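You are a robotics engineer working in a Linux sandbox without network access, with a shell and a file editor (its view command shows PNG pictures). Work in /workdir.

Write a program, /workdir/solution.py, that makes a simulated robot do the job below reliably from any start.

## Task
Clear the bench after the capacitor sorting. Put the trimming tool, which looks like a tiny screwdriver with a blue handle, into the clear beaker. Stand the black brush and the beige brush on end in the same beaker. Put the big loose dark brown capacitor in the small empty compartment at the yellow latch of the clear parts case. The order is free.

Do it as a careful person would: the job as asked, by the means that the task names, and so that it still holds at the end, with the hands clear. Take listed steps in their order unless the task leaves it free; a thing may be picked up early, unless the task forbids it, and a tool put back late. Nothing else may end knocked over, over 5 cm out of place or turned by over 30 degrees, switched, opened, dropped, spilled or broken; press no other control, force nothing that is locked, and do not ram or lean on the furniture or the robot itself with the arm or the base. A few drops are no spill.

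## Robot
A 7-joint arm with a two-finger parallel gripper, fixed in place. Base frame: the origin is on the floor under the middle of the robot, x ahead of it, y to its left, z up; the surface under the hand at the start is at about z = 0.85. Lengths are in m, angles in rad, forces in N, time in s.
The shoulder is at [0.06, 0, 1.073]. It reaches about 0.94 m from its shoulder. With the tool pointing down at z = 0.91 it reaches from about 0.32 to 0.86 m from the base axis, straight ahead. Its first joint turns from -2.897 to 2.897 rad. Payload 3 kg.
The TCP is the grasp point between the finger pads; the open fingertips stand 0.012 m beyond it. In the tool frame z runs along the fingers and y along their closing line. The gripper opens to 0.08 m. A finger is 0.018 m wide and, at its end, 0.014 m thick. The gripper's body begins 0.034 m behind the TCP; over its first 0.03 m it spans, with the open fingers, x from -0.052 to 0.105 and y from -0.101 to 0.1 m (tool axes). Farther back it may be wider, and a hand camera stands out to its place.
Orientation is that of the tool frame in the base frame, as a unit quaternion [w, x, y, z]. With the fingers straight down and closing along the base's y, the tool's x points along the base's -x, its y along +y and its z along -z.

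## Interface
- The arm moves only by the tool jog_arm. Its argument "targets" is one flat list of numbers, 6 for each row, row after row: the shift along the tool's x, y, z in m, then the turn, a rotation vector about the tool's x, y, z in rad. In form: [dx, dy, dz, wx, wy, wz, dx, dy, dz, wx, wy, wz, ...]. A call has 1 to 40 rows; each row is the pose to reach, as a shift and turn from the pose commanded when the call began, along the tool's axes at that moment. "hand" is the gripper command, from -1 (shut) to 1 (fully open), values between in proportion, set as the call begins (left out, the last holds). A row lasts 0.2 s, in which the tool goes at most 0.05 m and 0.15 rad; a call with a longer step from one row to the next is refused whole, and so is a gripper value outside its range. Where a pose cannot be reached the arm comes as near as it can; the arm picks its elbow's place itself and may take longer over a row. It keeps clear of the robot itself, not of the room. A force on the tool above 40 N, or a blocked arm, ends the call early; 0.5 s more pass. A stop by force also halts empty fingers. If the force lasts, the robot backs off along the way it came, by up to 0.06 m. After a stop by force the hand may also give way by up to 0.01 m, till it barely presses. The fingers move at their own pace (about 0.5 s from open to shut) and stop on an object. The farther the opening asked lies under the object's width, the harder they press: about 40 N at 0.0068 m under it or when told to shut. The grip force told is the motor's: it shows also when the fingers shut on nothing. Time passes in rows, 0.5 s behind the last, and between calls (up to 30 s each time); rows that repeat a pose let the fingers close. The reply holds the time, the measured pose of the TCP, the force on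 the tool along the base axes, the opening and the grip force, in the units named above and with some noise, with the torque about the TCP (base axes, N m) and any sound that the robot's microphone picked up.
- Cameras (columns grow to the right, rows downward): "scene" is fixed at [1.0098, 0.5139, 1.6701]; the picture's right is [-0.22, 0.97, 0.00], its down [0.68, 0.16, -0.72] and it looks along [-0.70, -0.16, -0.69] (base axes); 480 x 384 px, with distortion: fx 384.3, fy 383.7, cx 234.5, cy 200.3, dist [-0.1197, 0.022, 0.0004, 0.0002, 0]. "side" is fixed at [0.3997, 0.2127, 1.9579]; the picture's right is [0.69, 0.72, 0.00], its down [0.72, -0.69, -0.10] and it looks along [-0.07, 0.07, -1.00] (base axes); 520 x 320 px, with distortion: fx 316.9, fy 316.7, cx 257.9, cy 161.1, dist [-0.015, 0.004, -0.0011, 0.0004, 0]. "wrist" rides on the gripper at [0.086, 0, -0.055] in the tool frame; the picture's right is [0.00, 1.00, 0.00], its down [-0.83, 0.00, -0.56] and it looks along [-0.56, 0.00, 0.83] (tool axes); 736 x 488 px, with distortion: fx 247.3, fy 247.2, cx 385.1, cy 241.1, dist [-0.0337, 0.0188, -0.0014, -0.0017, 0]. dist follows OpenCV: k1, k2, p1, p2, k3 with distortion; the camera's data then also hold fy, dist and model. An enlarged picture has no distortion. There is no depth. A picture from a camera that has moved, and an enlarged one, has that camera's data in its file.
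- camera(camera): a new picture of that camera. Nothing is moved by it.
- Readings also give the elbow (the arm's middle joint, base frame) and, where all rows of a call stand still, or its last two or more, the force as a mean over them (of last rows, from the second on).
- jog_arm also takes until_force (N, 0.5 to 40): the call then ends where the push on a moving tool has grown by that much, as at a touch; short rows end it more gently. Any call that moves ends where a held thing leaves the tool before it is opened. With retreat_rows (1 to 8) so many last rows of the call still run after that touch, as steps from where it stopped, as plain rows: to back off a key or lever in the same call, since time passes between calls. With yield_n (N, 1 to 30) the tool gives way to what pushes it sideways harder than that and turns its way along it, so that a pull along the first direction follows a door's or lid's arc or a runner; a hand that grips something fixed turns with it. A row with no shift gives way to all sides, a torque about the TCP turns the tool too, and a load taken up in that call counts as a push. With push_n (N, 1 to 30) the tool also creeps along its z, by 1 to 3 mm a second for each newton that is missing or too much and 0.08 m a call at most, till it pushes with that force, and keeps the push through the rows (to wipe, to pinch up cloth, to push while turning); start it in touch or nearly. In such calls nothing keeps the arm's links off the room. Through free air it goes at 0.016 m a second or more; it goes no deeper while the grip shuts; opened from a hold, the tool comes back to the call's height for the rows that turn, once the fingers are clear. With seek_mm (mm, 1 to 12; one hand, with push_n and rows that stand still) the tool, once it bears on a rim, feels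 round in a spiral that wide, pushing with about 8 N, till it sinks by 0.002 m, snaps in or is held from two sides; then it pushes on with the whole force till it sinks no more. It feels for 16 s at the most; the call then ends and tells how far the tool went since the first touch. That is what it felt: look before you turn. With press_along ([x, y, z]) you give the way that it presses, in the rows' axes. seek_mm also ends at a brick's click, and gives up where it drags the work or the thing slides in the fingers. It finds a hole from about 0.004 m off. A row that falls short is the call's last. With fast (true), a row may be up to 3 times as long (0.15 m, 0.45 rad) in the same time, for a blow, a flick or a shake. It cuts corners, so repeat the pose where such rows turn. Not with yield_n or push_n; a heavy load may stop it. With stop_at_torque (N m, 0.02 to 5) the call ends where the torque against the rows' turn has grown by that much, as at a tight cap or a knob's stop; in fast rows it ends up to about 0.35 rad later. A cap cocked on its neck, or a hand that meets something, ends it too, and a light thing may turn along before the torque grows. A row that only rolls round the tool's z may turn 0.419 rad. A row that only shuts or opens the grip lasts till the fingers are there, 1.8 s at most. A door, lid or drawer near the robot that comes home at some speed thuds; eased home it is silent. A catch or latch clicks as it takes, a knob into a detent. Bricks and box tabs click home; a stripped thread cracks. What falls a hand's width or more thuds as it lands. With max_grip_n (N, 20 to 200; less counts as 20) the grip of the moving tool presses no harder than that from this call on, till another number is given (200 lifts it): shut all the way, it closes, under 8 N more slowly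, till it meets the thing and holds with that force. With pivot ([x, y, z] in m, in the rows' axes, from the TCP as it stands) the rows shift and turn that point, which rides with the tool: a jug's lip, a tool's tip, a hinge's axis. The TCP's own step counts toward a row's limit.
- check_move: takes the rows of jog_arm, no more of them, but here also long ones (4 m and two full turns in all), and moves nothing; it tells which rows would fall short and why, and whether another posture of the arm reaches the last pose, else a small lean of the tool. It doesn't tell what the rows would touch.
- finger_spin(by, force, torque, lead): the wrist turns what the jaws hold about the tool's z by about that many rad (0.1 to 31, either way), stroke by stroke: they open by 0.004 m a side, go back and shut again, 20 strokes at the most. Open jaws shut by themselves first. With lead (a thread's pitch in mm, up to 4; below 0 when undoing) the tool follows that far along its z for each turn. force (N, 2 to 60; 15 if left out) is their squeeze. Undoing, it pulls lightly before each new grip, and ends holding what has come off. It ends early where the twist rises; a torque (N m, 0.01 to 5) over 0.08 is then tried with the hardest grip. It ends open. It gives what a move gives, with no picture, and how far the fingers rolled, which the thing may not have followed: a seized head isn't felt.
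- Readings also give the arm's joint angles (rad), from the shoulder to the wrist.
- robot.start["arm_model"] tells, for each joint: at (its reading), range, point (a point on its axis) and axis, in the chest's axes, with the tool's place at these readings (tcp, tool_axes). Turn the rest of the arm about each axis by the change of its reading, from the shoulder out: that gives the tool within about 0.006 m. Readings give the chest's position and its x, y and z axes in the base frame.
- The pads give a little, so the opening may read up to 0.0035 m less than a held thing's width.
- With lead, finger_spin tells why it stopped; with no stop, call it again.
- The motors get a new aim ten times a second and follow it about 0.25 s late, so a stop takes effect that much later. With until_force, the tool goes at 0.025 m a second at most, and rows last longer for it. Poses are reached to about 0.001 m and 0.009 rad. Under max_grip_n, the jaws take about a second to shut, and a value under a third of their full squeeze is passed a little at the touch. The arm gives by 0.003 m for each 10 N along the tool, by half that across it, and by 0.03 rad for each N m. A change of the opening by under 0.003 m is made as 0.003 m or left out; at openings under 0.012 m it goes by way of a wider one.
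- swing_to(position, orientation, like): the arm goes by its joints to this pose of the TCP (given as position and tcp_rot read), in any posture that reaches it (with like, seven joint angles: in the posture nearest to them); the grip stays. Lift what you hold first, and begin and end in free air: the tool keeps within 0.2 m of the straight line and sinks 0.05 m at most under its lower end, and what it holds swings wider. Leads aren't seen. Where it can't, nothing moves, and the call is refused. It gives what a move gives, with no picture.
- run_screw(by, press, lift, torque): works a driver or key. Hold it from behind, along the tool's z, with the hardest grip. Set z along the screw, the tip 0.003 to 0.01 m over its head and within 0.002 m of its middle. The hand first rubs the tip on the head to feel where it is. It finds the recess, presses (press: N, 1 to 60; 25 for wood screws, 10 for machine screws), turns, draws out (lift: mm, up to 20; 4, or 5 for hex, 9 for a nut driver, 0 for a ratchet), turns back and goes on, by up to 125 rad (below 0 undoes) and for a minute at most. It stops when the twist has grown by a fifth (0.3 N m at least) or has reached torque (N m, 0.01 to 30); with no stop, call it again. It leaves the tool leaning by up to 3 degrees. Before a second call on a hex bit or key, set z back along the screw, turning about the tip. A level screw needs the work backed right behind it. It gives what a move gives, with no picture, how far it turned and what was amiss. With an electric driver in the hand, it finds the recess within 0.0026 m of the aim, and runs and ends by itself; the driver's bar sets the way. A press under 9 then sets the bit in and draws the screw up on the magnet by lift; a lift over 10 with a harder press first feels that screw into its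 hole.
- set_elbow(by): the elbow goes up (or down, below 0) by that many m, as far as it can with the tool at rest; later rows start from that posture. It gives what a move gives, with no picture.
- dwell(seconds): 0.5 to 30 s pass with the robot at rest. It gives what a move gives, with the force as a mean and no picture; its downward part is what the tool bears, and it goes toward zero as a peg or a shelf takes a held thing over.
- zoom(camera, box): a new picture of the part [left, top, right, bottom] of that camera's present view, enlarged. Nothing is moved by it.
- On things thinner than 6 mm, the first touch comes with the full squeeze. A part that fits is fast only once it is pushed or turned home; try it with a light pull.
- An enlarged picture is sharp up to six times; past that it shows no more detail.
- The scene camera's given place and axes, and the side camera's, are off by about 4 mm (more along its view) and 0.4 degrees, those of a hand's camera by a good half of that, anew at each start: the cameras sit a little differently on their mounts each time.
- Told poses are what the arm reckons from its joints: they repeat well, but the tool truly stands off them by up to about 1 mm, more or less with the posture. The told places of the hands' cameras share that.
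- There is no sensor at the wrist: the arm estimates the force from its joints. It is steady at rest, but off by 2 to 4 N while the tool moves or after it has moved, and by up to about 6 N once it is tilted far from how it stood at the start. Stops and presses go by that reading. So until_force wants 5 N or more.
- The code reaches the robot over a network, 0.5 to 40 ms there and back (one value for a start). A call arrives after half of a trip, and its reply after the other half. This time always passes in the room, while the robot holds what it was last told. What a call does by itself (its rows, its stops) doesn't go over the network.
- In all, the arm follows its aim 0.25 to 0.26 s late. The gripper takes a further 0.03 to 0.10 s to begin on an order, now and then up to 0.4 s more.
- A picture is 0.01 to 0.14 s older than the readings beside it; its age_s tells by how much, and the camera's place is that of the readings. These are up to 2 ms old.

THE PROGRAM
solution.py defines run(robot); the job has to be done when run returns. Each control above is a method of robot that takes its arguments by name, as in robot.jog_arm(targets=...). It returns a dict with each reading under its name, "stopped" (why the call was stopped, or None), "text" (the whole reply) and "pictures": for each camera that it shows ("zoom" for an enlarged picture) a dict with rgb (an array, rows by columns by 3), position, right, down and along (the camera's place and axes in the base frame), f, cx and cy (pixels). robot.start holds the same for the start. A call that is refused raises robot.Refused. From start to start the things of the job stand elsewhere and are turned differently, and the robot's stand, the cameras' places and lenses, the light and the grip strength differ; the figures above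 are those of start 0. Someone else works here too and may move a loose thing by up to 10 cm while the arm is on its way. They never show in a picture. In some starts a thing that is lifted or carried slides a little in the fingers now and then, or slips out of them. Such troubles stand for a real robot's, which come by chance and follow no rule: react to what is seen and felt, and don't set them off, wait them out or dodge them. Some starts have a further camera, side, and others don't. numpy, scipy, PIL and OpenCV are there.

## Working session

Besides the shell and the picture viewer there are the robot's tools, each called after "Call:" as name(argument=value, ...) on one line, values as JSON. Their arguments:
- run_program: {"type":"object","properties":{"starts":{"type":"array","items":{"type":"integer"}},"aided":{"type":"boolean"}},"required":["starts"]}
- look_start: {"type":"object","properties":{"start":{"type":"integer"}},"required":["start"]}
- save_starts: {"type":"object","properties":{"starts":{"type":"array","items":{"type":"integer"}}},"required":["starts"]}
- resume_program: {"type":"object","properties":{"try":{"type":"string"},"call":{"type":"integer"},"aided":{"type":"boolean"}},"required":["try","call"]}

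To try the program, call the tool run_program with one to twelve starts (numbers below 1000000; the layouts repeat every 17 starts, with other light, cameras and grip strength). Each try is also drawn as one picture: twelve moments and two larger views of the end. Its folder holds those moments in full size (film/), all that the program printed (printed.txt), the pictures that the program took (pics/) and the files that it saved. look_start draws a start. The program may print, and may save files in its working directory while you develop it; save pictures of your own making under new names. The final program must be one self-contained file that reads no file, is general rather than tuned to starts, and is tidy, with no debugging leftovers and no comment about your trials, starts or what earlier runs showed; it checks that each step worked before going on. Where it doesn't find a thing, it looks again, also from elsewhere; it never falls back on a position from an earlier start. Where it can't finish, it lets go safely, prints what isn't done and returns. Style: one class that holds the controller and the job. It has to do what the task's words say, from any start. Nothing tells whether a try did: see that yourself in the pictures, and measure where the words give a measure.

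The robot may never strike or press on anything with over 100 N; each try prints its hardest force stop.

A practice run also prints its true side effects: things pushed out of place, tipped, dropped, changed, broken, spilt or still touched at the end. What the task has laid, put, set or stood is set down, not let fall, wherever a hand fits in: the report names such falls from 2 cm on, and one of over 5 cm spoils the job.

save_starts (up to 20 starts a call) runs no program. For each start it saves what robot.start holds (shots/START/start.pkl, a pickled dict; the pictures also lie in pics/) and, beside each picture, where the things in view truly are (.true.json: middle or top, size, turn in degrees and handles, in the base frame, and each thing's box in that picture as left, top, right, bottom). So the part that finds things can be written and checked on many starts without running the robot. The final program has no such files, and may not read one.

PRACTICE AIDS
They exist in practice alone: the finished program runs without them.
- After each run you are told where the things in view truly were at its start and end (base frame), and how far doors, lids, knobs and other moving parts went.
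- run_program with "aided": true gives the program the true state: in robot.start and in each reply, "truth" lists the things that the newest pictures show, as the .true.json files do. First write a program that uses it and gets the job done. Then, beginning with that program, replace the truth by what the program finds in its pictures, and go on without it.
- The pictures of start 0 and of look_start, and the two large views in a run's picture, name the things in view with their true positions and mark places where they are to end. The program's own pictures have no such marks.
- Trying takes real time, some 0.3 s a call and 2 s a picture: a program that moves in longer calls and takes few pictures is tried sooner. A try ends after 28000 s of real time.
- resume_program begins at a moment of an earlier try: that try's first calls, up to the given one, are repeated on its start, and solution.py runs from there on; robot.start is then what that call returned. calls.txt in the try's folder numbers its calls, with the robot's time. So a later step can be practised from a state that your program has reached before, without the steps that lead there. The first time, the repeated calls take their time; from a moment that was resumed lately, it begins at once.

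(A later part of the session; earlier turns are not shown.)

```bash
cd /workdir; cut -c1-220 runs/040_start127/log.txt; head -5 runs/040_start127/q.txt | cut -c1-400
```

```text
  0   208 UNWIND [0.317, 0.498, 1.043, 5.992, -0.111] [2.9, -0.6, -1.6, 2.0, -0.6, 1.2, -1.4] held False
  2   213  unwound [0.281, 0.426, 1.22, 4.235, -0.002] [1.1, -0.3, 0.0, 2.0, 0.0, 1.4, -0.0]
 12   225 survey {'trimming tool': [0.36], 'black brush': [0.42, 0.42, 0.41], 'beige brush': [0.67, 0.34], 'capacitor': [0.79, 0.4], 'beaker': [0.72], 'latch': [0.78, 0.43]} [0.698, 0.128, -5.58]
 14   237  spot latch 0.86 err None moved 1
 16   239  spot beaker 0.93 err None moved 0
 18   241  NOSPOT trimming tool [0.14, 0.04] around [0.395, 0.67, 0.854] true None
 26   251 survey {'trimming tool': [0.51]} [0.698, 0.128, -5.58]
 28   258  NOSPOT trimming tool [0.24, 0.21, 0.11, 0.05] around [0.392, 0.646, 0.854] true None
 38   272 survey {'trimming tool': [0.42]} [0.698, 0.128, -5.58]
 40   279  NOSPOT trimming tool [0.21, 0.18, 0.11, 0.08] around [0.372, 0.642, 0.854] true None
 40   279 TROUBLE put_away RuntimeError('the trimming tool is nowhere to be seen') [0.306, 0.635, 1.017, 6.36, 0.354] [1.2, 0.4, 0.1, 1.7, -0.5, 0.9, -1.7]
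 43   282  spot beaker 0.92 err None moved 0
 47   287  confirm beaker 0.65 err None
 47   287  absent trimming tool 0.54
 47   287  absent black brush 0.41
 47   287  absent beige brush 0.69
 49   292  NOSPOT black brush [] around [0.8, 0.146, 0.855] true None
 57   304 survey {'black brush': []} [0.698, 0.128, -5.58]
 67   318 survey {'black brush': [0.59]} [0.698, 0.128, -5.58]
 69   325  NOSPOT black brush [] around [0.794, 0.107, 0.855] true None
 69   325 TROUBLE put_away RuntimeError('the black brush is nowhere to be seen') [0.755, 0.155, 1.057, 5.389, 0.356] [0.4, 0.5, -0.2, 1.5, -0.3, 1.0, -1.8]
 72   330  spot beaker 0.92 err None moved 0
 76   336  confirm beaker 0.65 err None
 76   336  absent trimming tool 0.53
 76   336  absent black brush 0.43
 76   336  absent beige brush 0.67
 78   340  spot capacitor 0.85 err None moved 1
 79   340 GRASP capacitor (True,) ([0.078, 0.596, 0.863, 4.221, 0.0], 0.0, 0.038, 0.06)
 81   342  confirm capacitor 0.88 err None
 84   347  sink [0.078, 0.596, 0.863, 4.235, 0.0] short -0.3 q [1.2, 0.5, 0.3, 2.0, -0.2, 0.7, 0.6] F [-0.2, -1.0, 0.9]
 85   348  grip 0.017 23.3 [-0.3, -1.1, 0.7]
 86   350  place [(5.24, -0.3, 31.2, 75), (5.24, -0.15, 31.3, 78), (5.24, 0.15, 31.7, 81), (5.24, 0.3, 32.0, 83)] [0.0, 0.0, 48.0]
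 90   354  confirm latch 0.87 err None
 92   358  sink [0.446, 0.713, 0.9, 5.245, -0.3] short -0.1 q [0.7, 1.1, 0.5, 1.0, -0.2, 1.0, -1.0] F [-0.2, -0.5, 1.9]
 93   359  grip 0.022 0.0 [-0.2, -0.6, 1.6]
 97   365  spot latch 0.91 err None moved 0
 97   365  case 0.0820000022649765 true None
 97   365 END cpu 19.283
1 jog_arm 209.4 p [0.317, 0.498, 1.221] q [2.82, -0.52, -1.43, 1.65, -0.4, 1.56, -1.44] e [0.22, 0.03, 1.35] | 
2 swing_to 213.0 p [0.281, 0.426, 1.22] q [1.06, -0.26, 0.03, 1.97, 0.0, 1.43, -0.01] e [0.06, 0.0, 1.4] | 
3 jog_arm 215.1 p [-0.004, 0.489, 1.199] q [1.3, -0.09, 0.38, 1.8, 0.03, 1.62, -0.03] e [0.04, 0.05, 1.4] | 
5 jog_arm 217.9 p [0.26, 0.451, 1.199] q [1.0, -0.08, 0.14, 1.8, 0.02, 1.62, -0.01] e [0.08, 0.05, 1.4] | 
7 jog_arm 219.9 p [0.468, 0.278, 1.2] q [0.71, -0.08, -0.11, 1.8, -0.01, 1.62, 0.0] e [0.11, 0.03, 1.39] | 
```

Call:
run_program(starts=[500,501,502,503,504,505,506,507,508,509,510,511], aided=true)

```text
start 500: the program ran to its end; ended at 331 s after 214 calls; force stops 0; side effects: none; picture: runs/041_start500/film.png
truly, at the start (base frame, m): trimming tool middle [0.462, 0.329, 0.854], turned 83.0 degrees; lab beaker middle [0.511, -0.226, 0.897], turned -81.0 degrees; board brush middle [0.36, 0.257, 0.855], turned 45.0 degrees; flux brush middle [0.504, -0.046, 0.855], turned -174.0 degrees; 4700 microfarad radial capacitor middle [0.394, 0.364, 0.859], turned 141.0 degrees; empty latch compartment top [0.769, 0.189, 0.852], turned -105.0 degrees; 680 microfarad radial capacitor middle [0.597, 0.089, 0.856], turned 121.0 degrees; 680 microfarad radial capacitor middle [0.622, 0.073, 0.859], turned 94.0 degrees; stock sheet middle [0.699, -0.18, 0.85], its own corners [[0.581, -0.043, 0.851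], [0.609, -0.338, 0.85], [0.818, -0.318, 0.851], [0.79, -0.023, 0.85]], 100% lying open; 680 microfarad radial capacitor middle [0.634, 0.075, 0.86], turned 96.0 degrees; 680 microfarad radial capacitor middle [0.64, 0.039, 0.856], turned -150.0 degrees; 680 microfarad radial capacitor middle [0.611, 0.103, 0.858], turned 98.0 degrees; 680 microfarad radial capacitor middle [0.626, 0.099, 0.856], turned 97.0 degrees; 680 microfarad radial capacitor middle [0.644, 0.055, 0.856], turned -142.0 degrees; 680 microfarad radial capacitor middle [0.641, 0.088, 0.86], turned 128.0 degrees
truly, at the end (base frame, m): trimming tool middle [0.513, -0.226, 0.885], turned 76.0 degrees; lab beaker middle [0.511, -0.226, 0.897], turned -81.0 degrees; board brush middle [0.528, -0.228, 0.92], turned -85.0 degrees; flux brush middle [0.522, -0.215, 0.917], turned -9.0 degrees; 4700 microfarad radial capacitor middle [0.771, 0.197, 0.861], turned 76.0 degrees; empty latch compartment top [0.769, 0.189, 0.852], turned -105.0 degrees; case latch middle [0.724, 0.201, 0.907], slid to 0.0 (shut 0.012, open 0.0); 22 microfarad axial capacitor middle [0.762, 0.266, 0.874], turned -87.0 degrees; 47 microfarad 25 volt radial capacitor middle [0.755, 0.24, 0.864], turned -92.0 degrees; 470 microfarad 25 volt radial capacitor middle [0.761, 0.262, 0.866], turned -176.0 degrees; bead capacitor middle [0.769, 0.235, 0.864], turned -57.0 degrees; 22 microfarad radial capacitor middle [0.786, 0.242, 0.869], turned -33.0 degrees; film capacitor middle [0.682, 0.232, 0.861], turned 123.0 degrees; film capacitor middle [0.716, 0.232, 0.854], turned 86.0 degrees; 22 microfarad radial capacitor middle [0.772, 0.26, 0.866], turned -102.0 degrees; 470 microfarad 25 volt radial capacitor middle [0.767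, 0.251, 0.86], turned 6.0 degrees
truly, parts that move: fan switch slides from 0 (shut) to 14 (open) mm: 0 at the start, 0 to 0 on the way, 0 at the end; case latch slides from 12 (shut) to 0 (open) mm: 0 at the start, 0 to 0 on the way, 0 at the end
Putting away the trimming tool.
Putting away the black brush.
Putting away the beige brush.
Trouble: it slipped from the fingers.
Putting away the beige brush.
Trouble: it slipped from the fingers.
Putting away the beige brush.
Putting away the capacitor.
The bench is cleared.

start 501: the program ran to its end; ended at 13 s after 32 calls; force stops 0; side effects: none; picture: runs/041_start501/film.png
truly, at the start (base frame, m): trimming tool middle [0.063, 0.502, 0.854], turned 131.0 degrees; lab beaker middle [0.43, 0.387, 0.897], turned 130.0 degrees; board brush middle [0.233, 0.41, 0.855], turned 7.0 degrees; flux brush middle [0.419, 0.208, 0.855], turned -95.0 degrees; 4700 microfarad radial capacitor middle [0.075, 0.592, 0.859], turned -119.0 degrees
truly, at the end (base frame, m): trimming tool middle [0.063, 0.502, 0.854], turned 131.0 degrees; lab beaker middle [0.43, 0.387, 0.897], turned 130.0 degrees; board brush middle [0.233, 0.41, 0.855], turned 7.0 degrees; flux brush middle [0.419, 0.208, 0.855], turned -95.0 degrees; 4700 microfarad radial capacitor middle [0.075, 0.592, 0.859], turned -119.0 degrees; empty latch compartment top [0.445, 0.713, 0.852], turned -60.0 degrees
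Trouble: the arm does not get past the pole.
Trouble: the arm does not get past the pole.
Putting away the trimming tool.
Trouble: the arm fell short of its aim.
Putting away the black brush.
Trouble: the arm fell short of its aim.
Putting away the beige brush.
Trouble: the arm fell short of its aim.
Putting away the capacitor.
Trouble: the arm fell short of its aim.
Putting away the trimming tool.
Trouble: the arm fell short of its aim.
Putting away the black brush.
Trouble: the arm fell short of its aim.
Putting away the beige brush.
Trouble: the arm fell short of its aim.
Putting away the capacitor.
Trouble: the arm fell short of its aim.
Not put away: trimming tool, black brush, beige brush, capacitor

start 502: the program ran to its end; ended at 263 s after 168 calls; force stops 0; side effects: none; picture: runs/041_start502/film.png
truly, at the start (base frame, m): trimming tool middle [0.38, 0.147, 0.854], turned -107.0 degrees; lab beaker middle [0.461, -0.042, 0.897], turned 30.0 degrees; board brush middle [0.47, 0.135, 0.855], turned 92.0 degrees; flux brush middle [0.583, -0.147, 0.855], turned -92.0 degrees; 4700 microfarad radial capacitor middle [0.397, 0.411, 0.859], turned -64.0 degrees; empty latch compartment top [0.819, 0.239, 0.852], turned -105.0 degrees
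truly, at the end (base frame, m): trimming tool middle [0.46, -0.04, 0.883], turned -146.0 degrees; lab beaker middle [0.461, -0.042, 0.897], turned 30.0 degrees; board brush middle [0.471, -0.064, 0.92], turned -68.0 degrees; flux brush middle [0.453, -0.056, 0.918], turned -63.0 degrees; 4700 microfarad radial capacitor middle [0.819, 0.238, 0.861], turned -104.0 degrees; empty latch compartment top [0.819, 0.239, 0.852], turned -105.0 degrees; case latch middle [0.774, 0.251, 0.907], slid to 0.0 (shut 0.012, open 0.0); film capacitor middle [0.732, 0.282, 0.861], turned 123.0 degrees; film capacitor middle [0.74, 0.246, 0.861], turned -180.0 degrees; 22 microfarad axial capacitor middle [0.812, 0.316, 0.874], turned -87.0 degrees; 47 microfarad 25 volt radial capacitor middle [0.805, 0.29, 0.864], turned -92.0 degrees; film capacitor middle [0.72, 0.256, 0.861], turned -109.0 degrees; film capacitor middle [0.766, 0.282, 0.854], turned 86.0 degrees; film capacitor middle [0.748, 0.279, 0.854], turned -93.0 degrees; film capacitor middle [0.768, 0.249, 0.855], turned 76.0 degrees; film capacitor middle [0.748, 0.25, 0.854], turned 166.0 degrees
truly, parts that move: alcohol pump dish slides from 0 (shut) to 7 (open) mm: -0 at the start, -0 to -0 on the way, -0 at the end; fan switch slides from 0 (shut) to 14 (open) mm: 0 at the start, 0 to 0 on the way, 0 at the end; case latch slides from 12 (shut) to 0 (open) mm: 0 at the start, 0 to 0 on the way, 0 at the end
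Putting away the trimming tool.
Putting away the black brush.
Trouble: it slipped from the fingers.
Putting away the black brush.
Putting away the beige brush.
Putting away the capacitor.
The bench is cleared.

start 503: the program ran to its end; ended at 196 s after 118 calls; force stops 0; side effects: none; picture: runs/041_start503/film.png
truly, at the start (base frame, m): trimming tool middle [0.1, 0.673, 0.854], turned -158.0 degrees; lab beaker middle [0.383, 0.185, 0.897], turned 114.0 degrees; board brush middle [0.254, 0.398, 0.855], turned 90.0 degrees; flux brush middle [0.613, 0.195, 0.855], turned 174.0 degrees; 4700 microfarad radial capacitor middle [0.071, 0.559, 0.859], turned -43.0 degrees; empty latch compartment top [0.445, 0.713, 0.852], turned -60.0 degrees; 680 microfarad radial capacitor middle [0.382, 0.538, 0.856], turned -50.0 degrees; 680 microfarad radial capacitor middle [0.395, 0.521, 0.856], turned 166.0 degrees; 680 microfarad radial capacitor middle [0.388, 0.555, 0.856], turned -37.0 degrees; 680 microfarad radial capacitor middle [0.394, 0.541, 0.858], turned 143.0 degrees; 680 microfarad radial capacitor middle [0.408, 0.548, 0.856], turned 142.0 degrees; 680 microfarad radial capacitor middle [0.423, 0.527, 0.859], turned 139.0 degrees; 680 microfarad radial capacitor middle [0.394, 0.565, 0.856], turned -89.0 degrees; 680 microfarad radial capacitor middle [0.406, 0.565, 0.86], turned -89.0 degrees; 680 microfarad radial capacitor middle [0.43, 0.537, 0.86], turned 141.0 degrees; 680 microfarad radial capacitor middle [0.418, 0.559, 0.859], turned -89.0 degrees
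truly, at the end (base frame, m): trimming tool middle [0.385, 0.188, 0.883], turned 104.0 degrees; lab beaker middle [0.383, 0.185, 0.897], turned 114.0 degrees; board brush middle [0.367, 0.194, 0.92], turned 128.0 degrees; flux brush middle [0.393, 0.203, 0.92], turned -7.0 degrees; 4700 microfarad radial capacitor middle [0.443, 0.717, 0.861], turned -58.0 degrees; empty latch compartment top [0.445, 0.713, 0.852], turned -60.0 degrees; case latch middle [0.404, 0.689, 0.907], slid to 0.0 (shut 0.012, open 0.0); film capacitor middle [0.353, 0.682, 0.861], turned 168.0 degrees; film capacitor middle [0.384, 0.662, 0.861], turned -135.0 degrees; film capacitor middle [0.363, 0.654, 0.861], turned -64.0 degrees; film capacitor middle [0.367, 0.691, 0.854], turned -47.0 degrees; film capacitor middle [0.348, 0.67, 0.854], turned 77.0 degrees; film capacitor middle [0.387, 0.67, 0.854], turned -149.0 degrees; film capacitor middle [0.377, 0.705, 0.854], turned 131.0 degrees; film capacitor middle [0.384, 0.633, 0.861], turned -165.0 degrees; film capacitor middle [0.346, 0.711, 0.854], turned 130.0 degrees
truly, parts that move: alcohol pump dish slides from 0 (shut) to 7 (open) mm: -0 at the start, -0 to -0 on the way, -0 at the end; case latch slides from 12 (shut) to 0 (open) mm: 0 at the start, 0 to 0 on the way, 0 at the end; fan switch slides from 0 (shut) to 14 (open) mm: 0 at the start, 0 to 0 on the way, 0 at the end
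Putting away the trimming tool.
Putting away the black brush.
Putting away the beige brush.
Putting away the capacitor.
The bench is cleared.

start 504: the program ran to its end; ended at 210 s after 130 calls; force stops 0; side effects: none; picture: runs/041_start504/film.png
truly, at the start (base frame, m): trimming tool middle [0.043, 0.505, 0.854], turned 172.0 degrees; lab beaker middle [0.346, 0.305, 0.897], turned -96.0 degrees; board brush middle [0.256, 0.447, 0.855], turned -89.0 degrees; flux brush middle [0.448, 0.17, 0.855], turned 41.0 degrees; 4700 microfarad radial capacitor middle [0.11, 0.619, 0.859], turned -102.0 degrees; empty latch compartment top [0.409, 0.678, 0.852], turned -60.0 degrees; 1000 microfarad axial capacitor middle [0.122, 0.691, 0.857], turned 18.0 degrees; 1000 microfarad axial capacitor middle [0.165, 0.684, 0.857], turned 31.0 degrees; 1000 microfarad axial capacitor middle [0.15, 0.696, 0.858], turned 31.0 degrees; 1000 microfarad axial capacitor middle [0.206, 0.675, 0.857], turned 19.0 degrees; 1000 microfarad axial capacitor middle [0.197, 0.687, 0.86], turned -158.0 degrees; 1000 microfarad axial capacitor middle [0.118, 0.715, 0.857], turned -115.0 degrees; 1000 microfarad axial capacitor middle [0.101, 0.716, 0.862], turned 68.0 degrees; 1000 microfarad axial capacitor middle [0.176, 0.706, 0.857], turned 20.0 degrees; 1000 microfarad axial capacitor middle [0.231, 0.677, 0.86], turned 91.0 degrees; 1000 microfarad axial capacitor middle [0.141, 0.724, 0.857], turned 89.0 degrees
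truly, at the end (base frame, m): trimming tool middle [0.34, 0.31, 0.885], turned 55.0 degrees; lab beaker middle [0.346, 0.305, 0.897], turned -96.0 degrees; board brush middle [0.339, 0.307, 0.914], turned 156.0 degrees; flux brush middle [0.339, 0.322, 0.918], turned 165.0 degrees; 4700 microfarad radial capacitor middle [0.407, 0.681, 0.861], turned -58.0 degrees; empty latch compartment top [0.409, 0.678, 0.852], turned -60.0 degrees; case latch middle [0.369, 0.654, 0.907], slid to 0.0 (shut 0.012, open 0.0); 22 microfarad axial capacitor middle [0.35, 0.727, 0.874], turned -42.0 degrees; 47 microfarad 25 volt radial capacitor middle [0.364, 0.704, 0.864], turned -47.0 degrees; 470 microfarad 25 volt radial capacitor middle [0.352, 0.723, 0.866], turned -131.0 degrees; bead capacitor middle [0.377, 0.71, 0.864], turned -12.0 degrees; film capacitor middle [0.318, 0.646, 0.861], turned 168.0 degrees; 22 microfarad radial capacitor middle [0.384, 0.727, 0.869], turned 12.0 degrees; film capacitor middle [0.342, 0.67, 0.854], turned 131.0 degrees; film capacitor middle [0.348, 0.627, 0.861], turned -135.0 degrees; 22 microfarad radial capacitor middle [0.362, 0.73, 0.866], turned -57.0 degrees
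truly, parts that move: alcohol pump dish slides from 0 (shut) to 7 (open) mm: -0 at the start, -0 to -0 on the way, -0 at the end; fan switch slides from 0 (shut) to 14 (open) mm: 0 at the start, 0 to 0 on the way, 0 at the end; case latch slides from 12 (shut) to 0 (open) mm: 0 at the start, 0 to 0 on the way, 0 at the end
Putting away the trimming tool.
Putting away the black brush.
Putting away the beige brush.
Putting away the capacitor.
The bench is cleared.

start 505: the program ran to its end; ended at 213 s after 130 calls; force stops 0; side effects: none; picture: runs/041_start505/film.png
truly, at the start (base frame, m): trimming tool middle [0.317, 0.45, 0.854], turned -171.0 degrees; lab beaker middle [0.428, 0.294, 0.897], turned 155.0 degrees; board brush middle [0.097, 0.484, 0.855], turned -160.0 degrees; flux brush middle [0.491, 0.124, 0.855], turned 178.0 degrees; 4700 microfarad radial capacitor middle [0.174, 0.57, 0.859], turned -50.0 degrees; empty latch compartment top [0.48, 0.678, 0.852], turned -60.0 degrees; 680 microfarad radial capacitor middle [0.43, 0.485, 0.856], turned 166.0 degrees; 680 microfarad radial capacitor middle [0.459, 0.492, 0.859], turned 139.0 degrees; 680 microfarad radial capacitor middle [0.466, 0.502, 0.86], turned 141.0 degrees; 680 microfarad radial capacitor middle [0.43, 0.505, 0.858], turned 143.0 degrees; 680 microfarad radial capacitor middle [0.495, 0.48, 0.856], turned -105.0 degrees; 680 microfarad radial capacitor middle [0.443, 0.513, 0.856], turned 142.0 degrees; 680 microfarad radial capacitor middle [0.418, 0.503, 0.856], turned -50.0 degrees; 680 microfarad radial capacitor middle [0.461, 0.516, 0.86], turned 173.0 degrees; 680 microfarad radial capacitor middle [0.487, 0.495, 0.856], turned -97.0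 degrees; 680 microfarad radial capacitor middle [0.47, 0.527, 0.859], turned 173.0 degrees
truly, at the end (base frame, m): trimming tool middle [0.429, 0.315, 0.895], turned -117.0 degrees; lab beaker middle [0.428, 0.294, 0.897], turned 155.0 degrees; board brush middle [0.42, 0.307, 0.918], turned 101.0 degrees; flux brush middle [0.417, 0.288, 0.916], turned 169.0 degrees; 4700 microfarad radial capacitor middle [0.479, 0.68, 0.861], turned -58.0 degrees; empty latch compartment top [0.48, 0.678, 0.852], turned -60.0 degrees; case latch middle [0.44, 0.654, 0.907], slid to 0.0 (shut 0.012, open 0.0); film capacitor middle [0.389, 0.646, 0.861], turned 168.0 degrees; 22 microfarad axial capacitor middle [0.421, 0.727, 0.874], turned -42.0 degrees; film capacitor middle [0.419, 0.627, 0.861], turned -135.0 degrees; 47 microfarad 25 volt radial capacitor middle [0.434, 0.704, 0.864], turned -47.0 degrees; film capacitor middle [0.413, 0.67, 0.854], turned 131.0 degrees; film capacitor middle [0.402, 0.656, 0.854], turned -47.0 degrees; 470 microfarad 25 volt radial capacitor middle [0.423, 0.723, 0.866], turned -131.0 degrees; film capacitor middle [0.399, 0.619, 0.861], turned -64.0 degrees; bead capacitor middle [0.447, 0.71, 0.864], turned -12.0 degrees
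truly, parts that move: case latch slides from 12 (shut) to 0 (open) mm: 0 at the start, 0 to 0 on the way, 0 at the end; alcohol pump dish slides from 0 (shut) to 7 (open) mm: -0 at the start, -0 to -0 on the way, -0 at the end; fan switch slides from 0 (shut) to 14 (open) mm: 0 at the start, 0 to 0 on the way, 0 at the end
Putting away the trimming tool.
Putting away the black brush.
Putting away the beige brush.
Putting away the capacitor.
The bench is cleared.

start 506: the program ran to its end; ended at 224 s after 134 calls; force stops 0; side effects: none; picture: runs/041_start506/film.png
truly, at the start (base frame, m): trimming tool middle [0.054, 0.538, 0.854], turned -161.0 degrees; lab beaker middle [0.244, 0.302, 0.897], turned 103.0 degrees; board brush middle [0.149, 0.548, 0.855], turned -138.0 degrees; flux brush middle [0.572, 0.176, 0.855], turned 175.0 degrees; 4700 microfarad radial capacitor middle [0.105, 0.626, 0.859], turned 57.0 degrees; empty latch compartment top [0.409, 0.677, 0.852], turned -60.0 degrees; 680 microfarad radial capacitor middle [0.388, 0.492, 0.859], turned 139.0 degrees; 680 microfarad radial capacitor middle [0.424, 0.48, 0.856], turned -105.0 degrees; 680 microfarad radial capacitor middle [0.395, 0.502, 0.86], turned 141.0 degrees; 680 microfarad radial capacitor middle [0.36, 0.485, 0.856], turned 166.0 degrees; stock sheet middle [0.622, 0.367, 0.85], its own corners [[0.441, 0.381, 0.851], [0.67, 0.192, 0.85], [0.803, 0.354, 0.851], [0.574, 0.543, 0.85]], 100% lying open; 680 microfarad radial capacitor middle [0.416, 0.495, 0.856], turned -97.0 degrees; 680 microfarad radial capacitor middle [0.391, 0.515, 0.86], turned 173.0 degrees; 680 microfarad radial capacitor middle [0.359, 0.505, 0.858], turned 143.0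 degrees; 680 microfarad radial capacitor middle [0.44, 0.505, 0.856], turned -73.0 degrees; 680 microfarad radial capacitor middle [0.372, 0.513, 0.856], turned 142.0 degrees
truly, at the end (base frame, m): trimming tool middle [0.227, 0.303, 0.894], turned -3.0 degrees; lab beaker middle [0.244, 0.302, 0.897], turned 103.0 degrees; board brush middle [0.239, 0.308, 0.914], turned 163.0 degrees; flux brush middle [0.228, 0.291, 0.919], turned 162.0 degrees; 4700 microfarad radial capacitor middle [0.403, 0.684, 0.861], turned 121.0 degrees; empty latch compartment top [0.409, 0.677, 0.852], turned -60.0 degrees; case latch middle [0.369, 0.654, 0.907], slid to 0.0 (shut 0.012, open 0.0); 22 microfarad axial capacitor middle [0.35, 0.727, 0.874], turned -42.0 degrees; 47 microfarad 25 volt radial capacitor middle [0.364, 0.704, 0.864], turned -47.0 degrees; 470 microfarad 25 volt radial capacitor middle [0.353, 0.723, 0.866], turned -131.0 degrees; bead capacitor middle [0.377, 0.71, 0.864], turned -12.0 degrees; film capacitor middle [0.318, 0.646, 0.861], turned 168.0 degrees; 22 microfarad radial capacitor middle [0.384, 0.727, 0.869], turned 12.0 degrees; film capacitor middle [0.342, 0.67, 0.854], turned 131.0 degrees; film capacitor middle [0.349, 0.627, 0.861], turned -135.0 degrees; 470 microfarad 25 volt radial capacitor middle [0.37, 0.705, 0.857], turned 121.0 degrees
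truly, parts that move: alcohol pump dish slides from 0 (shut) to 7 (open) mm: -0 at the start, -0 to -0 on the way, -0 at the end; fan switch slides from 0 (shut) to 14 (open) mm: 0 at the start, 0 to 0 on the way, 0 at the end; case latch slides from 12 (shut) to 0 (open) mm: 0 at the start, 0 to 0 on the way, 0 at the end
Putting away the trimming tool.
Putting away the black brush.
Trouble: it slipped from the fingers.
Putting away the black brush.
Putting away the beige brush.
Putting away the capacitor.
The bench is cleared.

start 507: the program ran to its end; ended at 244 s after 151 calls; force stops 0; side effects: none; picture: runs/041_start507/film.png
truly, at the start (base frame, m): trimming tool middle [0.142, 0.528, 0.854], turned 1.0 degrees; lab beaker middle [0.345, 0.248, 0.897], turned 127.0 degrees; board brush middle [0.258, 0.458, 0.855], turned 171.0 degrees; flux brush middle [0.514, 0.198, 0.855], turned -12.0 degrees; 4700 microfarad radial capacitor middle [0.045, 0.556, 0.859], turned 101.0 degrees; empty latch compartment top [0.445, 0.713, 0.852], turned -60.0 degrees
truly, at the end (base frame, m): trimming tool middle [0.347, 0.254, 0.884], turned -23.0 degrees; lab beaker middle [0.345, 0.248, 0.897], turned 127.0 degrees; board brush middle [0.346, 0.258, 0.915], turned 116.0 degrees; flux brush middle [0.324, 0.25, 0.919], turned 117.0 degrees; 4700 microfarad radial capacitor middle [0.44, 0.721, 0.861], turned 119.0 degrees; empty latch compartment top [0.445, 0.713, 0.852], turned -60.0 degrees; case latch middle [0.404, 0.689, 0.907], slid to 0.0 (shut 0.012, open 0.0); film capacitor middle [0.353, 0.682, 0.861], turned 168.0 degrees; film capacitor middle [0.384, 0.662, 0.861], turned -135.0 degrees; film capacitor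 middle [0.363, 0.654, 0.861], turned -64.0 degrees; film capacitor middle [0.367, 0.691, 0.854], turned -47.0 degrees; film capacitor middle [0.387, 0.67, 0.854], turned -149.0 degrees; film capacitor middle [0.348, 0.67, 0.854], turned 77.0 degrees; film capacitor middle [0.384, 0.633, 0.861], turned -165.0 degrees; film capacitor middle [0.377, 0.705, 0.854], turned 131.0 degrees; film capacitor middle [0.401, 0.684, 0.855], turned 121.0 degrees
truly, parts that move: alcohol pump dish slides from 0 (shut) to 7 (open) mm: -0 at the start, -0 to -0 on the way, -0 at the end; case latch slides from 12 (shut) to 0 (open) mm: 0 at the start, 0 to 0 on the way, 0 at the end
Putting away the trimming tool.
Putting away the black brush.
Trouble: the fingers did not close on it.
Putting away the black brush.
Putting away the beige brush.
Putting away the capacitor.
The bench is cleared.

start 508: the program ran to its end; ended at 269 s after 163 calls; force stops 0; side effects: none; picture: runs/041_start508/film.png
truly, at the start (base frame, m): trimming tool middle [0.288, 0.463, 0.854], turned 65.0 degrees; lab beaker middle [0.483, 0.101, 0.897], turned 96.0 degrees; board brush middle [0.122, 0.461, 0.855], turned -144.0 degrees; flux brush middle [0.579, 0.091, 0.855], turned -130.0 degrees; 4700 microfarad radial capacitor middle [0.218, 0.626, 0.859], turned 97.0 degrees; empty latch compartment top [0.48, 0.677, 0.852], turned -60.0 degrees
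truly, at the end (base frame, m): trimming tool middle [0.485, 0.122, 0.894], turned -98.0 degrees; lab beaker middle [0.483, 0.101, 0.897], turned 96.0 degrees; board brush middle [0.484, 0.108, 0.915], turned 81.0 degrees; flux brush middle [0.5, 0.098, 0.92], turned 26.0 degrees; 4700 microfarad radial capacitor middle [0.478, 0.684, 0.861], turned 121.0 degrees; empty latch compartment top [0.48, 0.677, 0.852], turned -60.0 degrees; case latch middle [0.44, 0.654, 0.907], slid to 0.0 (shut 0.012, open 0.0); film capacitor middle [0.389, 0.646, 0.861], turned 168.0 degrees; film capacitor middle [0.419, 0.627, 0.861], turned -135.0 degrees; 22 microfarad axial capacitor middle [0.421, 0.727, 0.874], turned -42.0 degrees; 47 microfarad 25 volt radial capacitor middle [0.435, 0.704, 0.864], turned -47.0 degrees; film capacitor middle [0.413, 0.67, 0.854], turned 131.0 degrees; film capacitor middle [0.402, 0.655, 0.854], turned -48.0 degrees; film capacitor middle [0.399, 0.619, 0.861], turned -64.0 degrees; 470 microfarad 25 volt radial capacitor middle [0.423, 0.723, 0.866], turned -131.0 degrees; bead capacitor middle [0.448, 0.71, 0.864], turned -12.0 degrees
truly, parts that move: alcohol pump dish slides from 0 (shut) to 7 (open) mm: -0 at the start, -0 to -0 on the way, -0 at the end; case latch slides from 12 (shut) to 0 (open) mm: 0 at the start, 0 to 0 on the way, 0 at the end; fan switch slides from 0 (shut) to 14 (open) mm: 0 at the start, 0 to 0 on the way, 0 at the end
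Putting away the trimming tool.
Putting away the black brush.
Trouble: it is no longer under the hand.
Putting away the black brush.
Putting away the beige brush.
Putting away the capacitor.
The bench is cleared.

start 509: the program ran to its end; ended at 230 s after 143 calls; force stops 0; side effects: none; picture: runs/041_start509/film.png
truly, at the start (base frame, m): trimming tool middle [-0.012, 0.501, 0.854], turned 157.0 degrees; lab beaker middle [0.522, 0.198, 0.897], turned 62.0 degrees; board brush middle [0.171, 0.443, 0.855], turned -168.0 degrees; flux brush middle [0.216, 0.306, 0.855], turned 159.0 degrees; 4700 microfarad radial capacitor middle [0.09, 0.589, 0.859], turned -82.0 degrees; empty latch compartment top [0.409, 0.678, 0.852], turned -60.0 degrees; 1000 microfarad axial capacitor middle [0.122, 0.691, 0.857], turned 18.0 degrees; 1000 microfarad axial capacitor middle [0.165, 0.684, 0.857], turned 31.0 degrees; 1000 microfarad axial capacitor middle [0.15, 0.696, 0.858], turned 31.0 degrees; 1000 microfarad axial capacitor middle [0.101, 0.716, 0.862], turned 68.0 degrees; 1000 microfarad axial capacitor middle [0.118, 0.715, 0.857], turned -115.0 degrees; 1000 microfarad axial capacitor middle [0.141, 0.724, 0.857], turned 89.0 degrees; 1000 microfarad axial capacitor middle [0.206, 0.675, 0.857], turned 19.0 degrees; 1000 microfarad axial capacitor middle [0.197, 0.687, 0.86], turned -158.0 degrees; 1000 microfarad axial capacitor middle [0.176, 0.706, 0.857], turned 20.0 degrees; 1000 microfarad axial capacitor middle [0.163, 0.724, 0.857], turned -35.0 degrees
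truly, at the end (base frame, m): trimming tool middle [0.524, 0.198, 0.884], turned -86.0 degrees; lab beaker middle [0.522, 0.198, 0.897], turned 62.0 degrees; board brush middle [0.539, 0.195, 0.92], turned -109.0 degrees; flux brush middle [0.507, 0.186, 0.92], turned 3.0 degrees; 4700 microfarad radial capacitor middle [0.408, 0.681, 0.861], turned -58.0 degrees; empty latch compartment top [0.409, 0.678, 0.852], turned -60.0 degrees; case latch middle [0.369, 0.654, 0.907], slid to 0.0 (shut 0.012, open 0.0); 22 microfarad axial capacitor middle [0.35, 0.727, 0.874], turned -42.0 degrees; 47 microfarad 25 volt radial capacitor middle [0.364, 0.704, 0.864], turned -47.0 degrees; 470 microfarad 25 volt radial capacitor middle [0.352, 0.723, 0.866], turned -131.0 degrees; bead capacitor middle [0.377, 0.71, 0.864], turned -12.0 degrees; film capacitor middle [0.318, 0.646, 0.861], turned 168.0 degrees; 22 microfarad radial capacitor middle [0.384, 0.727, 0.869], turned 12.0 degrees; film capacitor middle [0.342, 0.67, 0.854], turned 131.0 degrees; film capacitor middle [0.348, 0.627, 0.861], turned -135.0 degrees; 22 microfarad radial capacitor middle [0.362, 0.73, 0.866], turned -57.0 degrees
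truly, parts that move: alcohol pump dish slides from 0 (shut) to 7 (open) mm: -0 at the start, -0 to -0 on the way, -0 at the end; fan switch slides from 0 (shut) to 14 (open) mm: 0 at the start, 0 to 0 on the way, 0 at the end; case latch slides from 12 (shut) to 0 (open) mm: 0 at the start, 0 to 0 on the way, 0 at the end; fan rotor turns from 0 (shut) to 360 (open) degrees: -0 at the start, -0 to -0 on the way, -0 at the end
Putting away the trimming tool.
Putting away the black brush.
Putting away the beige brush.
Trouble: it slipped from the fingers.
Putting away the beige brush.
Putting away the capacitor.
The bench is cleared.

start 510: the program ran to its end; ended at 198 s after 112 calls; force stops 0; side effects: none; picture: runs/041_start510/film.png
truly, at the start (base frame, m): trimming tool middle [0.047, 0.546, 0.854], turned 73.0 degrees; lab beaker middle [0.488, 0.282, 0.897], turned -22.0 degrees; board brush middle [0.256, 0.564, 0.855], turned -160.0 degrees; flux brush middle [0.501, 0.119, 0.855], turned -55.0 degrees; 4700 microfarad radial capacitor middle [0.132, 0.61, 0.859], turned -118.0 degrees; empty latch compartment top [0.445, 0.713, 0.852], turned -60.0 degrees; 680 microfarad radial capacitor middle [0.382, 0.538, 0.856], turned -50.0 degrees; 680 microfarad radial capacitor middle [0.388, 0.555, 0.856], turned -37.0 degrees; 680 microfarad radial capacitor middle [0.394, 0.541, 0.858], turned 143.0 degrees; 680 microfarad radial capacitor middle [0.395, 0.521, 0.856], turned 166.0 degrees; 680 microfarad radial capacitor middle [0.394, 0.565, 0.856], turned -89.0 degrees; film capacitor middle [0.332, 0.647, 0.854], turned 42.0 degrees; film capacitor middle [0.304, 0.666, 0.854], turned -91.0 degrees; case latch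 middle [0.404, 0.689, 0.907], slid to 0.0 (shut 0.012, open 0.0); 680 microfarad radial capacitor middle [0.406, 0.565, 0.86], turned -89.0 degrees; 680 microfarad radial capacitor middle [0.408, 0.548, 0.856], turned 142.0 degrees
truly, at the end (base frame, m): trimming tool middle [0.491, 0.299, 0.894], turned -91.0 degrees; lab beaker middle [0.488, 0.282, 0.897], turned -22.0 degrees; board brush middle [0.49, 0.287, 0.915], turned 83.0 degrees; flux brush middle [0.507, 0.276, 0.92], turned -122.0 degrees; 4700 microfarad radial capacitor middle [0.441, 0.721, 0.861], turned -59.0 degrees; empty latch compartment top [0.445, 0.713, 0.852], turned -60.0 degrees; case latch middle [0.404, 0.689, 0.907], slid to 0.0 (shut 0.012, open 0.0); film capacitor middle [0.353, 0.682, 0.861], turned 168.0 degrees; film capacitor middle [0.384, 0.662, 0.861], turned -135.0 degrees; film capacitor middle [0.363, 0.654, 0.861], turned -64.0 degrees; film capacitor middle [0.367, 0.691, 0.854], turned -47.0 degrees; film capacitor middle [0.387, 0.67, 0.854], turned -149.0 degrees; film capacitor middle [0.384, 0.633, 0.861], turned -165.0 degrees; film capacitor middle [0.348, 0.67, 0.854], turned 77.0 degrees; film capacitor middle [0.377, 0.705, 0.854], turned 131.0 degrees; film capacitor middle [0.401, 0.684, 0.855], turned 121.0 degrees
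truly, parts that move: case latch slides from 12 (shut) to 0 (open) mm: 0 at the start, 0 to 0 on the way, 0 at the end; alcohol pump dish slides from 0 (shut) to 7 (open) mm: -0 at the start, -0 to -0 on the way, -0 at the end; fan switch slides from 0 (shut) to 14 (open) mm: 0 at the start, 0 to 0 on the way, 0 at the end
Putting away the trimming tool.
Putting away the black brush.
Putting away the beige brush.
Putting away the capacitor.
The bench is cleared.

start 511: the program ran to its end; ended at 304 s after 195 calls; force stops 0; side effects: none; picture: runs/041_start511/film.png
truly, at the start (base frame, m): trimming tool middle [0.15, 0.445, 0.854], turned -22.0 degrees; lab beaker middle [0.417, 0.214, 0.897], turned -130.0 degrees; board brush middle [0.326, 0.425, 0.855], turned -131.0 degrees; flux brush middle [0.271, 0.302, 0.855], turned -83.0 degrees; 4700 microfarad radial capacitor middle [0.145, 0.611, 0.859], turned 139.0 degrees; empty latch compartment top [0.445, 0.713, 0.852], turned -60.0 degrees; 680 microfarad radial capacitor middle [0.395, 0.521, 0.856], turned 166.0 degrees; 680 microfarad radial capacitor middle [0.423, 0.527, 0.859], turned 139.0 degrees; 680 microfarad radial capacitor middle [0.394, 0.541, 0.858], turned 143.0 degrees; 680 microfarad radial capacitor middle [0.382, 0.538, 0.856], turned -50.0 degrees; 680 microfarad radial capacitor middle [0.43, 0.537, 0.86], turned 141.0 degrees; 680 microfarad radial capacitor middle [0.408, 0.548, 0.856], turned 142.0 degrees; 680 microfarad radial capacitor middle [0.388, 0.555, 0.856], turned -37.0 degrees; 680 microfarad radial capacitor middle [0.426, 0.551, 0.86], turned 173.0 degrees; 680 microfarad radial capacitor middle [0.46, 0.516, 0.856], turned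 -105.0 degrees; 680 microfarad radial capacitor middle [0.452, 0.53, 0.856], turned -97.0 degrees
truly, at the end (base frame, m): trimming tool middle [0.406, 0.227, 0.894], turned -34.0 degrees; lab beaker middle [0.417, 0.214, 0.897], turned -130.0 degrees; board brush middle [0.42, 0.22, 0.914], turned 95.0 degrees; flux brush middle [0.401, 0.202, 0.92], turned -50.0 degrees; 4700 microfarad radial capacitor middle [0.438, 0.721, 0.861], turned 118.0 degrees; empty latch compartment top [0.445, 0.713, 0.852], turned -60.0 degrees; case latch middle [0.404, 0.689, 0.907], slid to 0.0 (shut 0.012, open 0.0); film capacitor middle [0.353, 0.682, 0.861], turned 168.0 degrees; film capacitor middle [0.384, 0.662, 0.861], turned -135.0 degrees; film capacitor middle [0.363, 0.654, 0.861], turned -64.0 degrees; film capacitor middle [0.367, 0.691, 0.854], turned -47.0 degrees; film capacitor middle [0.387, 0.67, 0.854], turned -149.0 degrees; film capacitor middle [0.348, 0.67, 0.854], turned 77.0 degrees; film capacitor middle [0.377, 0.705, 0.854], turned 131.0 degrees; film capacitor middle [0.384, 0.633, 0.861], turned -165.0 degrees; film capacitor middle [0.401, 0.684, 0.855], turned 121.0 degrees
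truly, parts that move: alcohol pump dish slides from 0 (shut) to 7 (open) mm: -0 at the start, -0 to -0 on the way, -0 at the end; case latch slides from 12 (shut) to 0 (open) mm: 0 at the start, 0 to 0 on the way, 0 at the end
Putting away the trimming tool.
Putting away the black brush.
Trouble: it slipped from the fingers.
Putting away the black brush.
Trouble: it slipped from the fingers.
Putting away the black brush.
Putting away the beige brush.
Putting away the capacitor.
The bench is cleared.
```

```bash
cd /workdir; cut -c1-260 runs/041_start501/log.txt | head -24; cut -c1-500 runs/041_start501/q.txt | head -3; grep -h -A1 UNWIND runs/041_*/log.txt | cut -c1-200; ls runs/041_start501/pics | head -4; cat dev/starts.py
```

```text
  1     0    short: row 2, 3, 4, 5, 6, 7, 8 (row 2: the arm would meet the robot's body; short by 0.025 m and 0.052 rad; another posture of the arm reaches the last pose)
  2     0    short: row 3, 4, 5, 6, 7, 8 (row 3: the arm would meet the robot's body; short by 0.017 m and 0.035 rad; another posture of the arm reaches the last pose)
  3     0    short: row 2, 3, 4, 5, 6, 7, 8, 9, 10, 11, 12, 13, 14, 15, 16, 17, 18, 19, 20, 21, 22, 23, 24, 25, 26, 27, 28, 29, 30, 31, 32 (row 2: the arm would meet the robot's body; short by 0.038 m and 0.087 rad; anot
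  4     0    short: row 4, 5, 6, 7, 8, 9, 10, 11, 12, 13, 14, 15, 16, 17, 18, 19, 20, 21, 22, 23, 24, 25, 26, 27, 28, 29, 30, 31, 32 (row 4: the arm would meet the robot's body; short by 0.061 m and 0.14 rad; another pos
  5     0    short: row 2, 3, 4, 5, 6, 7, 8, 9, 10, 11, 12, 13, 14, 15, 16, 17, 18, 19, 20, 21, 22, 23, 24, 25, 26, 27, 28, 29, 30, 31, 32 (row 2: the arm would meet the robot's body; short by 0.038 m and 0.087 rad; anot
  6     0    short: row 4, 5, 6, 7, 8, 9, 10, 11, 12, 13, 14, 15, 16, 17, 18, 19, 20, 21, 22, 23, 24, 25, 26, 27, 28, 29, 30, 31, 32 (row 4: the arm would meet the robot's body; short by 0.061 m and 0.14 rad; another pos
  7     0    short: row 2, 3, 4, 5, 6, 7, 8, 9, 10, 11, 12, 13, 14, 15, 16, 17, 18, 19, 20, 21, 22, 23, 24, 25, 26, 27, 28, 29, 30, 31, 32 (row 2: the arm would meet the robot's body; short by 0.038 m and 0.087 rad; anot
  8     0    short: row 4, 5, 6, 7, 8, 9, 10, 11, 12, 13, 14, 15, 16, 17, 18, 19, 20, 21, 22, 23, 24, 25, 26, 27, 28, 29, 30, 31, 32 (row 4: the arm would meet the robot's body; short by 0.061 m and 0.14 rad; another pos
  8     0 TROUBLE get_bearings RuntimeError('the arm does not get past the pole') [-0.086, 0.365, 1.212, 3.142, 0.0] [0.6, -1.0, 0.8, 2.2, 0.7, 1.7, 1.3]
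  9     0    short: row 2, 3, 4, 5, 6, 7, 8 (row 2: the arm would meet the robot's body; short by 0.025 m and 0.052 rad; another posture of the arm reaches the last pose)
 10     0    short: row 3, 4, 5, 6, 7, 8 (row 3: the arm would meet the robot's body; short by 0.017 m and 0.035 rad; another posture of the arm reaches the last pose)
 11     0    short: row 2, 3, 4, 5, 6, 7, 8, 9, 10, 11, 12, 13, 14, 15, 16, 17, 18, 19, 20, 21, 22, 23, 24, 25, 26, 27, 28, 29, 30, 31, 32 (row 2: the arm would meet the robot's body; short by 0.038 m and 0.087 rad; anot
 12     0    short: row 4, 5, 6, 7, 8, 9, 10, 11, 12, 13, 14, 15, 16, 17, 18, 19, 20, 21, 22, 23, 24, 25, 26, 27, 28, 29, 30, 31, 32 (row 4: the arm would meet the robot's body; short by 0.061 m and 0.14 rad; another pos
 13     0    short: row 2, 3, 4, 5, 6, 7, 8, 9, 10, 11, 12, 13, 14, 15, 16, 17, 18, 19, 20, 21, 22, 23, 24, 25, 26, 27, 28, 29, 30, 31, 32 (row 2: the arm would meet the robot's body; short by 0.038 m and 0.087 rad; anot
 14     0    short: row 4, 5, 6, 7, 8, 9, 10, 11, 12, 13, 14, 15, 16, 17, 18, 19, 20, 21, 22, 23, 24, 25, 26, 27, 28, 29, 30, 31, 32 (row 4: the arm would meet the robot's body; short by 0.061 m and 0.14 rad; another pos
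 15     0    short: row 2, 3, 4, 5, 6, 7, 8, 9, 10, 11, 12, 13, 14, 15, 16, 17, 18, 19, 20, 21, 22, 23, 24, 25, 26, 27, 28, 29, 30, 31, 32 (row 2: the arm would meet the robot's body; short by 0.038 m and 0.087 rad; anot
 16     0    short: row 4, 5, 6, 7, 8, 9, 10, 11, 12, 13, 14, 15, 16, 17, 18, 19, 20, 21, 22, 23, 24, 25, 26, 27, 28, 29, 30, 31, 32 (row 4: the arm would meet the robot's body; short by 0.061 m and 0.14 rad; another pos
 16     0 TROUBLE get_bearings RuntimeError('the arm does not get past the pole') [-0.086, 0.365, 1.212, 3.142, 0.0] [0.6, -1.0, 0.8, 2.2, 0.7, 1.7, 1.3]
 17     2 TROUBLE put_away RuntimeError('the arm fell short of its aim') [-0.071, 0.379, 1.211, 3.266, 0.02] [-0.1, -1.6, 0.7, 2.1, 1.1, 2.3, 0.7]
 19     4 TROUBLE put_away RuntimeError('the arm fell short of its aim') [-0.071, 0.378, 1.211, 3.264, 0.02] [-0.1, -1.6, 0.7, 2.1, 1.1, 2.3, 0.7]
 21     5 TROUBLE put_away RuntimeError('the arm fell short of its aim') [-0.071, 0.378, 1.211, 3.264, 0.02] [-0.1, -1.6, 0.7, 2.1, 1.1, 2.3, 0.7]
 23     6 TROUBLE put_away RuntimeError('the arm fell short of its aim') [-0.071, 0.378, 1.211, 3.264, 0.02] [-0.1, -1.6, 0.7, 2.1, 1.1, 2.3, 0.7]
 25     8 TROUBLE put_away RuntimeError('the arm fell short of its aim') [-0.071, 0.378, 1.211, 3.264, 0.02] [-0.1, -1.6, 0.7, 2.1, 1.1, 2.3, 0.7]
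 27     9 TROUBLE put_away RuntimeError('the arm fell short of its aim') [-0.071, 0.378, 1.211, 3.264, 0.022] [-0.1, -1.6, 0.7, 2.1, 1.1, 2.3, 0.7]
17 jog_arm 2.1 p [-0.071, 0.379, 1.211] q [-0.06, -1.57, 0.72, 2.06, 1.09, 2.31, 0.7] e [-0.25, 0.07, 1.13] | SHORT time_s: 2.1 / position: [-0.0709, 0.3786, 1.2109] / tcp_rot: [-0.01, -0.062, 0.998, -0.002] / force: [-0.3, 0.7, 0.7] / wrist_torque: [-0.25, -0.01, -0.08] / width: 0.0801 / grasp_force: 0.1 / joint angles: [-0.065, -1.571, 0.717, 2.065, 1.086, 2.313, 0.705] / elbow: [-0.252, 0.0742, 1.1347] / out of reach, approached as far as the arm can: row 2 (row 2: the arm would meet the robo
18 jog_arm 2.8 p [-0.071, 0.378, 1.211] q [-0.06, -1.57, 0.72, 2.07, 1.09, 2.31, 0.71] e [-0.25, 0.07, 1.13] | 
19 jog_arm 3.6 p [-0.071, 0.378, 1.211] q [-0.06, -1.57, 0.72, 2.07, 1.09, 2.31, 0.71] e [-0.25, 0.07, 1.13] | SHORT time_s: 3.6 / position: [-0.071, 0.3784, 1.211] / tcp_rot: [-0.01, -0.061, 0.998, -0.001] / force: [-0.2, 0.6, 0.5] / wrist_torque: [-0.23, 0.0, -0.07] / width: 0.0801 / grasp_force: 0.0 / joint angles: [-0.065, -1.571, 0.717, 2.066, 1.086, 2.313, 0.707] / elbow: [-0.252, 0.0742, 1.1347] / out of reach, approached as far as the arm can: row 1 (row 1: the arm would meet the robot's
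 43    62 UNWIND [0.512, 0.205, 0.896, 2.596, 0.564] [-1.8, -0.7, 1.9, 2.1, 1.0, 1.5, 0.2] held True
 45    69  unwound [0.497, 0.198, 1.22, 3.565, 0.002] [0.4, -0.3, 0.0, 2.0, 0.0, 1.4, -0.0]
--
148   231 UNWIND [0.454, 0.426, 1.019, 3.334, 0.35] [-1.5, -0.6, 2.0, 1.7, 0.6, 1.6, 0.2] held False
150   237  unwound [0.386, 0.352, 1.22, 3.969, -0.002] [0.8, -0.3, 0.0, 2.0, 0.0, 1.4, -0.0]
--
 51    81 UNWIND [0.227, 0.462, 1.0, 6.129, 0.7] [-0.2, 0.4, 1.7, 2.3, -1.1, 1.3, -0.9] held False
 53    88  unwound [0.234, 0.447, 1.221, 4.338, 0.001] [1.1, -0.3, 0.1, 2.0, 0.0, 1.4, -0.0]
--
 63   103 UNWIND [0.095, 0.442, 1.0, 6.898, 0.697] [-0.4, 0.7, 2.1, 2.7, -1.5, 1.2, -1.1] held False
 65   110  unwound [0.234, 0.448, 1.22, 4.343, 0.003] [1.1, -0.3, 0.1, 2.0, 0.0, 1.4, -0.0]
--
143   222 UNWIND [0.34, 0.403, 0.916, 2.27, 0.0] [-0.8, -0.6, 1.7, 2.4, 0.8, 0.8, 1.3] held False
145   228  unwound [0.334, 0.395, 1.22, 4.104, 0.0] [0.9, -0.3, 0.0, 2.0, 0.0, 1.4, -0.0]
000_scene.json
000_scene.png
000_side.json
000_side.png
import pickle,glob,numpy as np
R=[]
for f in glob.glob('/workdir/shots/*/start.pkl'):
    r=pickle.load(open(f,'rb')); s=int(f.split('/')[-2]); p=np.array(r['position'])
    e=np.array(r['elbow']); w=np.array(r['arm_model']['point'][4])+r['chest position']
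    d=(w-e)[:2]; d/=np.linalg.norm(d); off=np.cross(np.r_[d,0],np.r_[np.array([-0.167,0.166])-e[:2],0])[2]
    R.append((off,s,s%17,np.round(p,2).tolist(),round(float(np.arctan2(p[1],p[0]-0.06)),2),np.round(r['joint angles'],2).tolist()))
R.sort(); print(len(R))
for r in R[:14]: print(round(r[0],3),*r[1:])
print('x',min(r[3][0] for r in R),max(r[3][0] for r in R),'y',min(r[3][1] for r in R),max(r[3][1] for r in R),'z',min(r[3][2] for r in R),max(r[3][2] for r in R))
print(np.sort([r[4] for r in R])[-15:])
```

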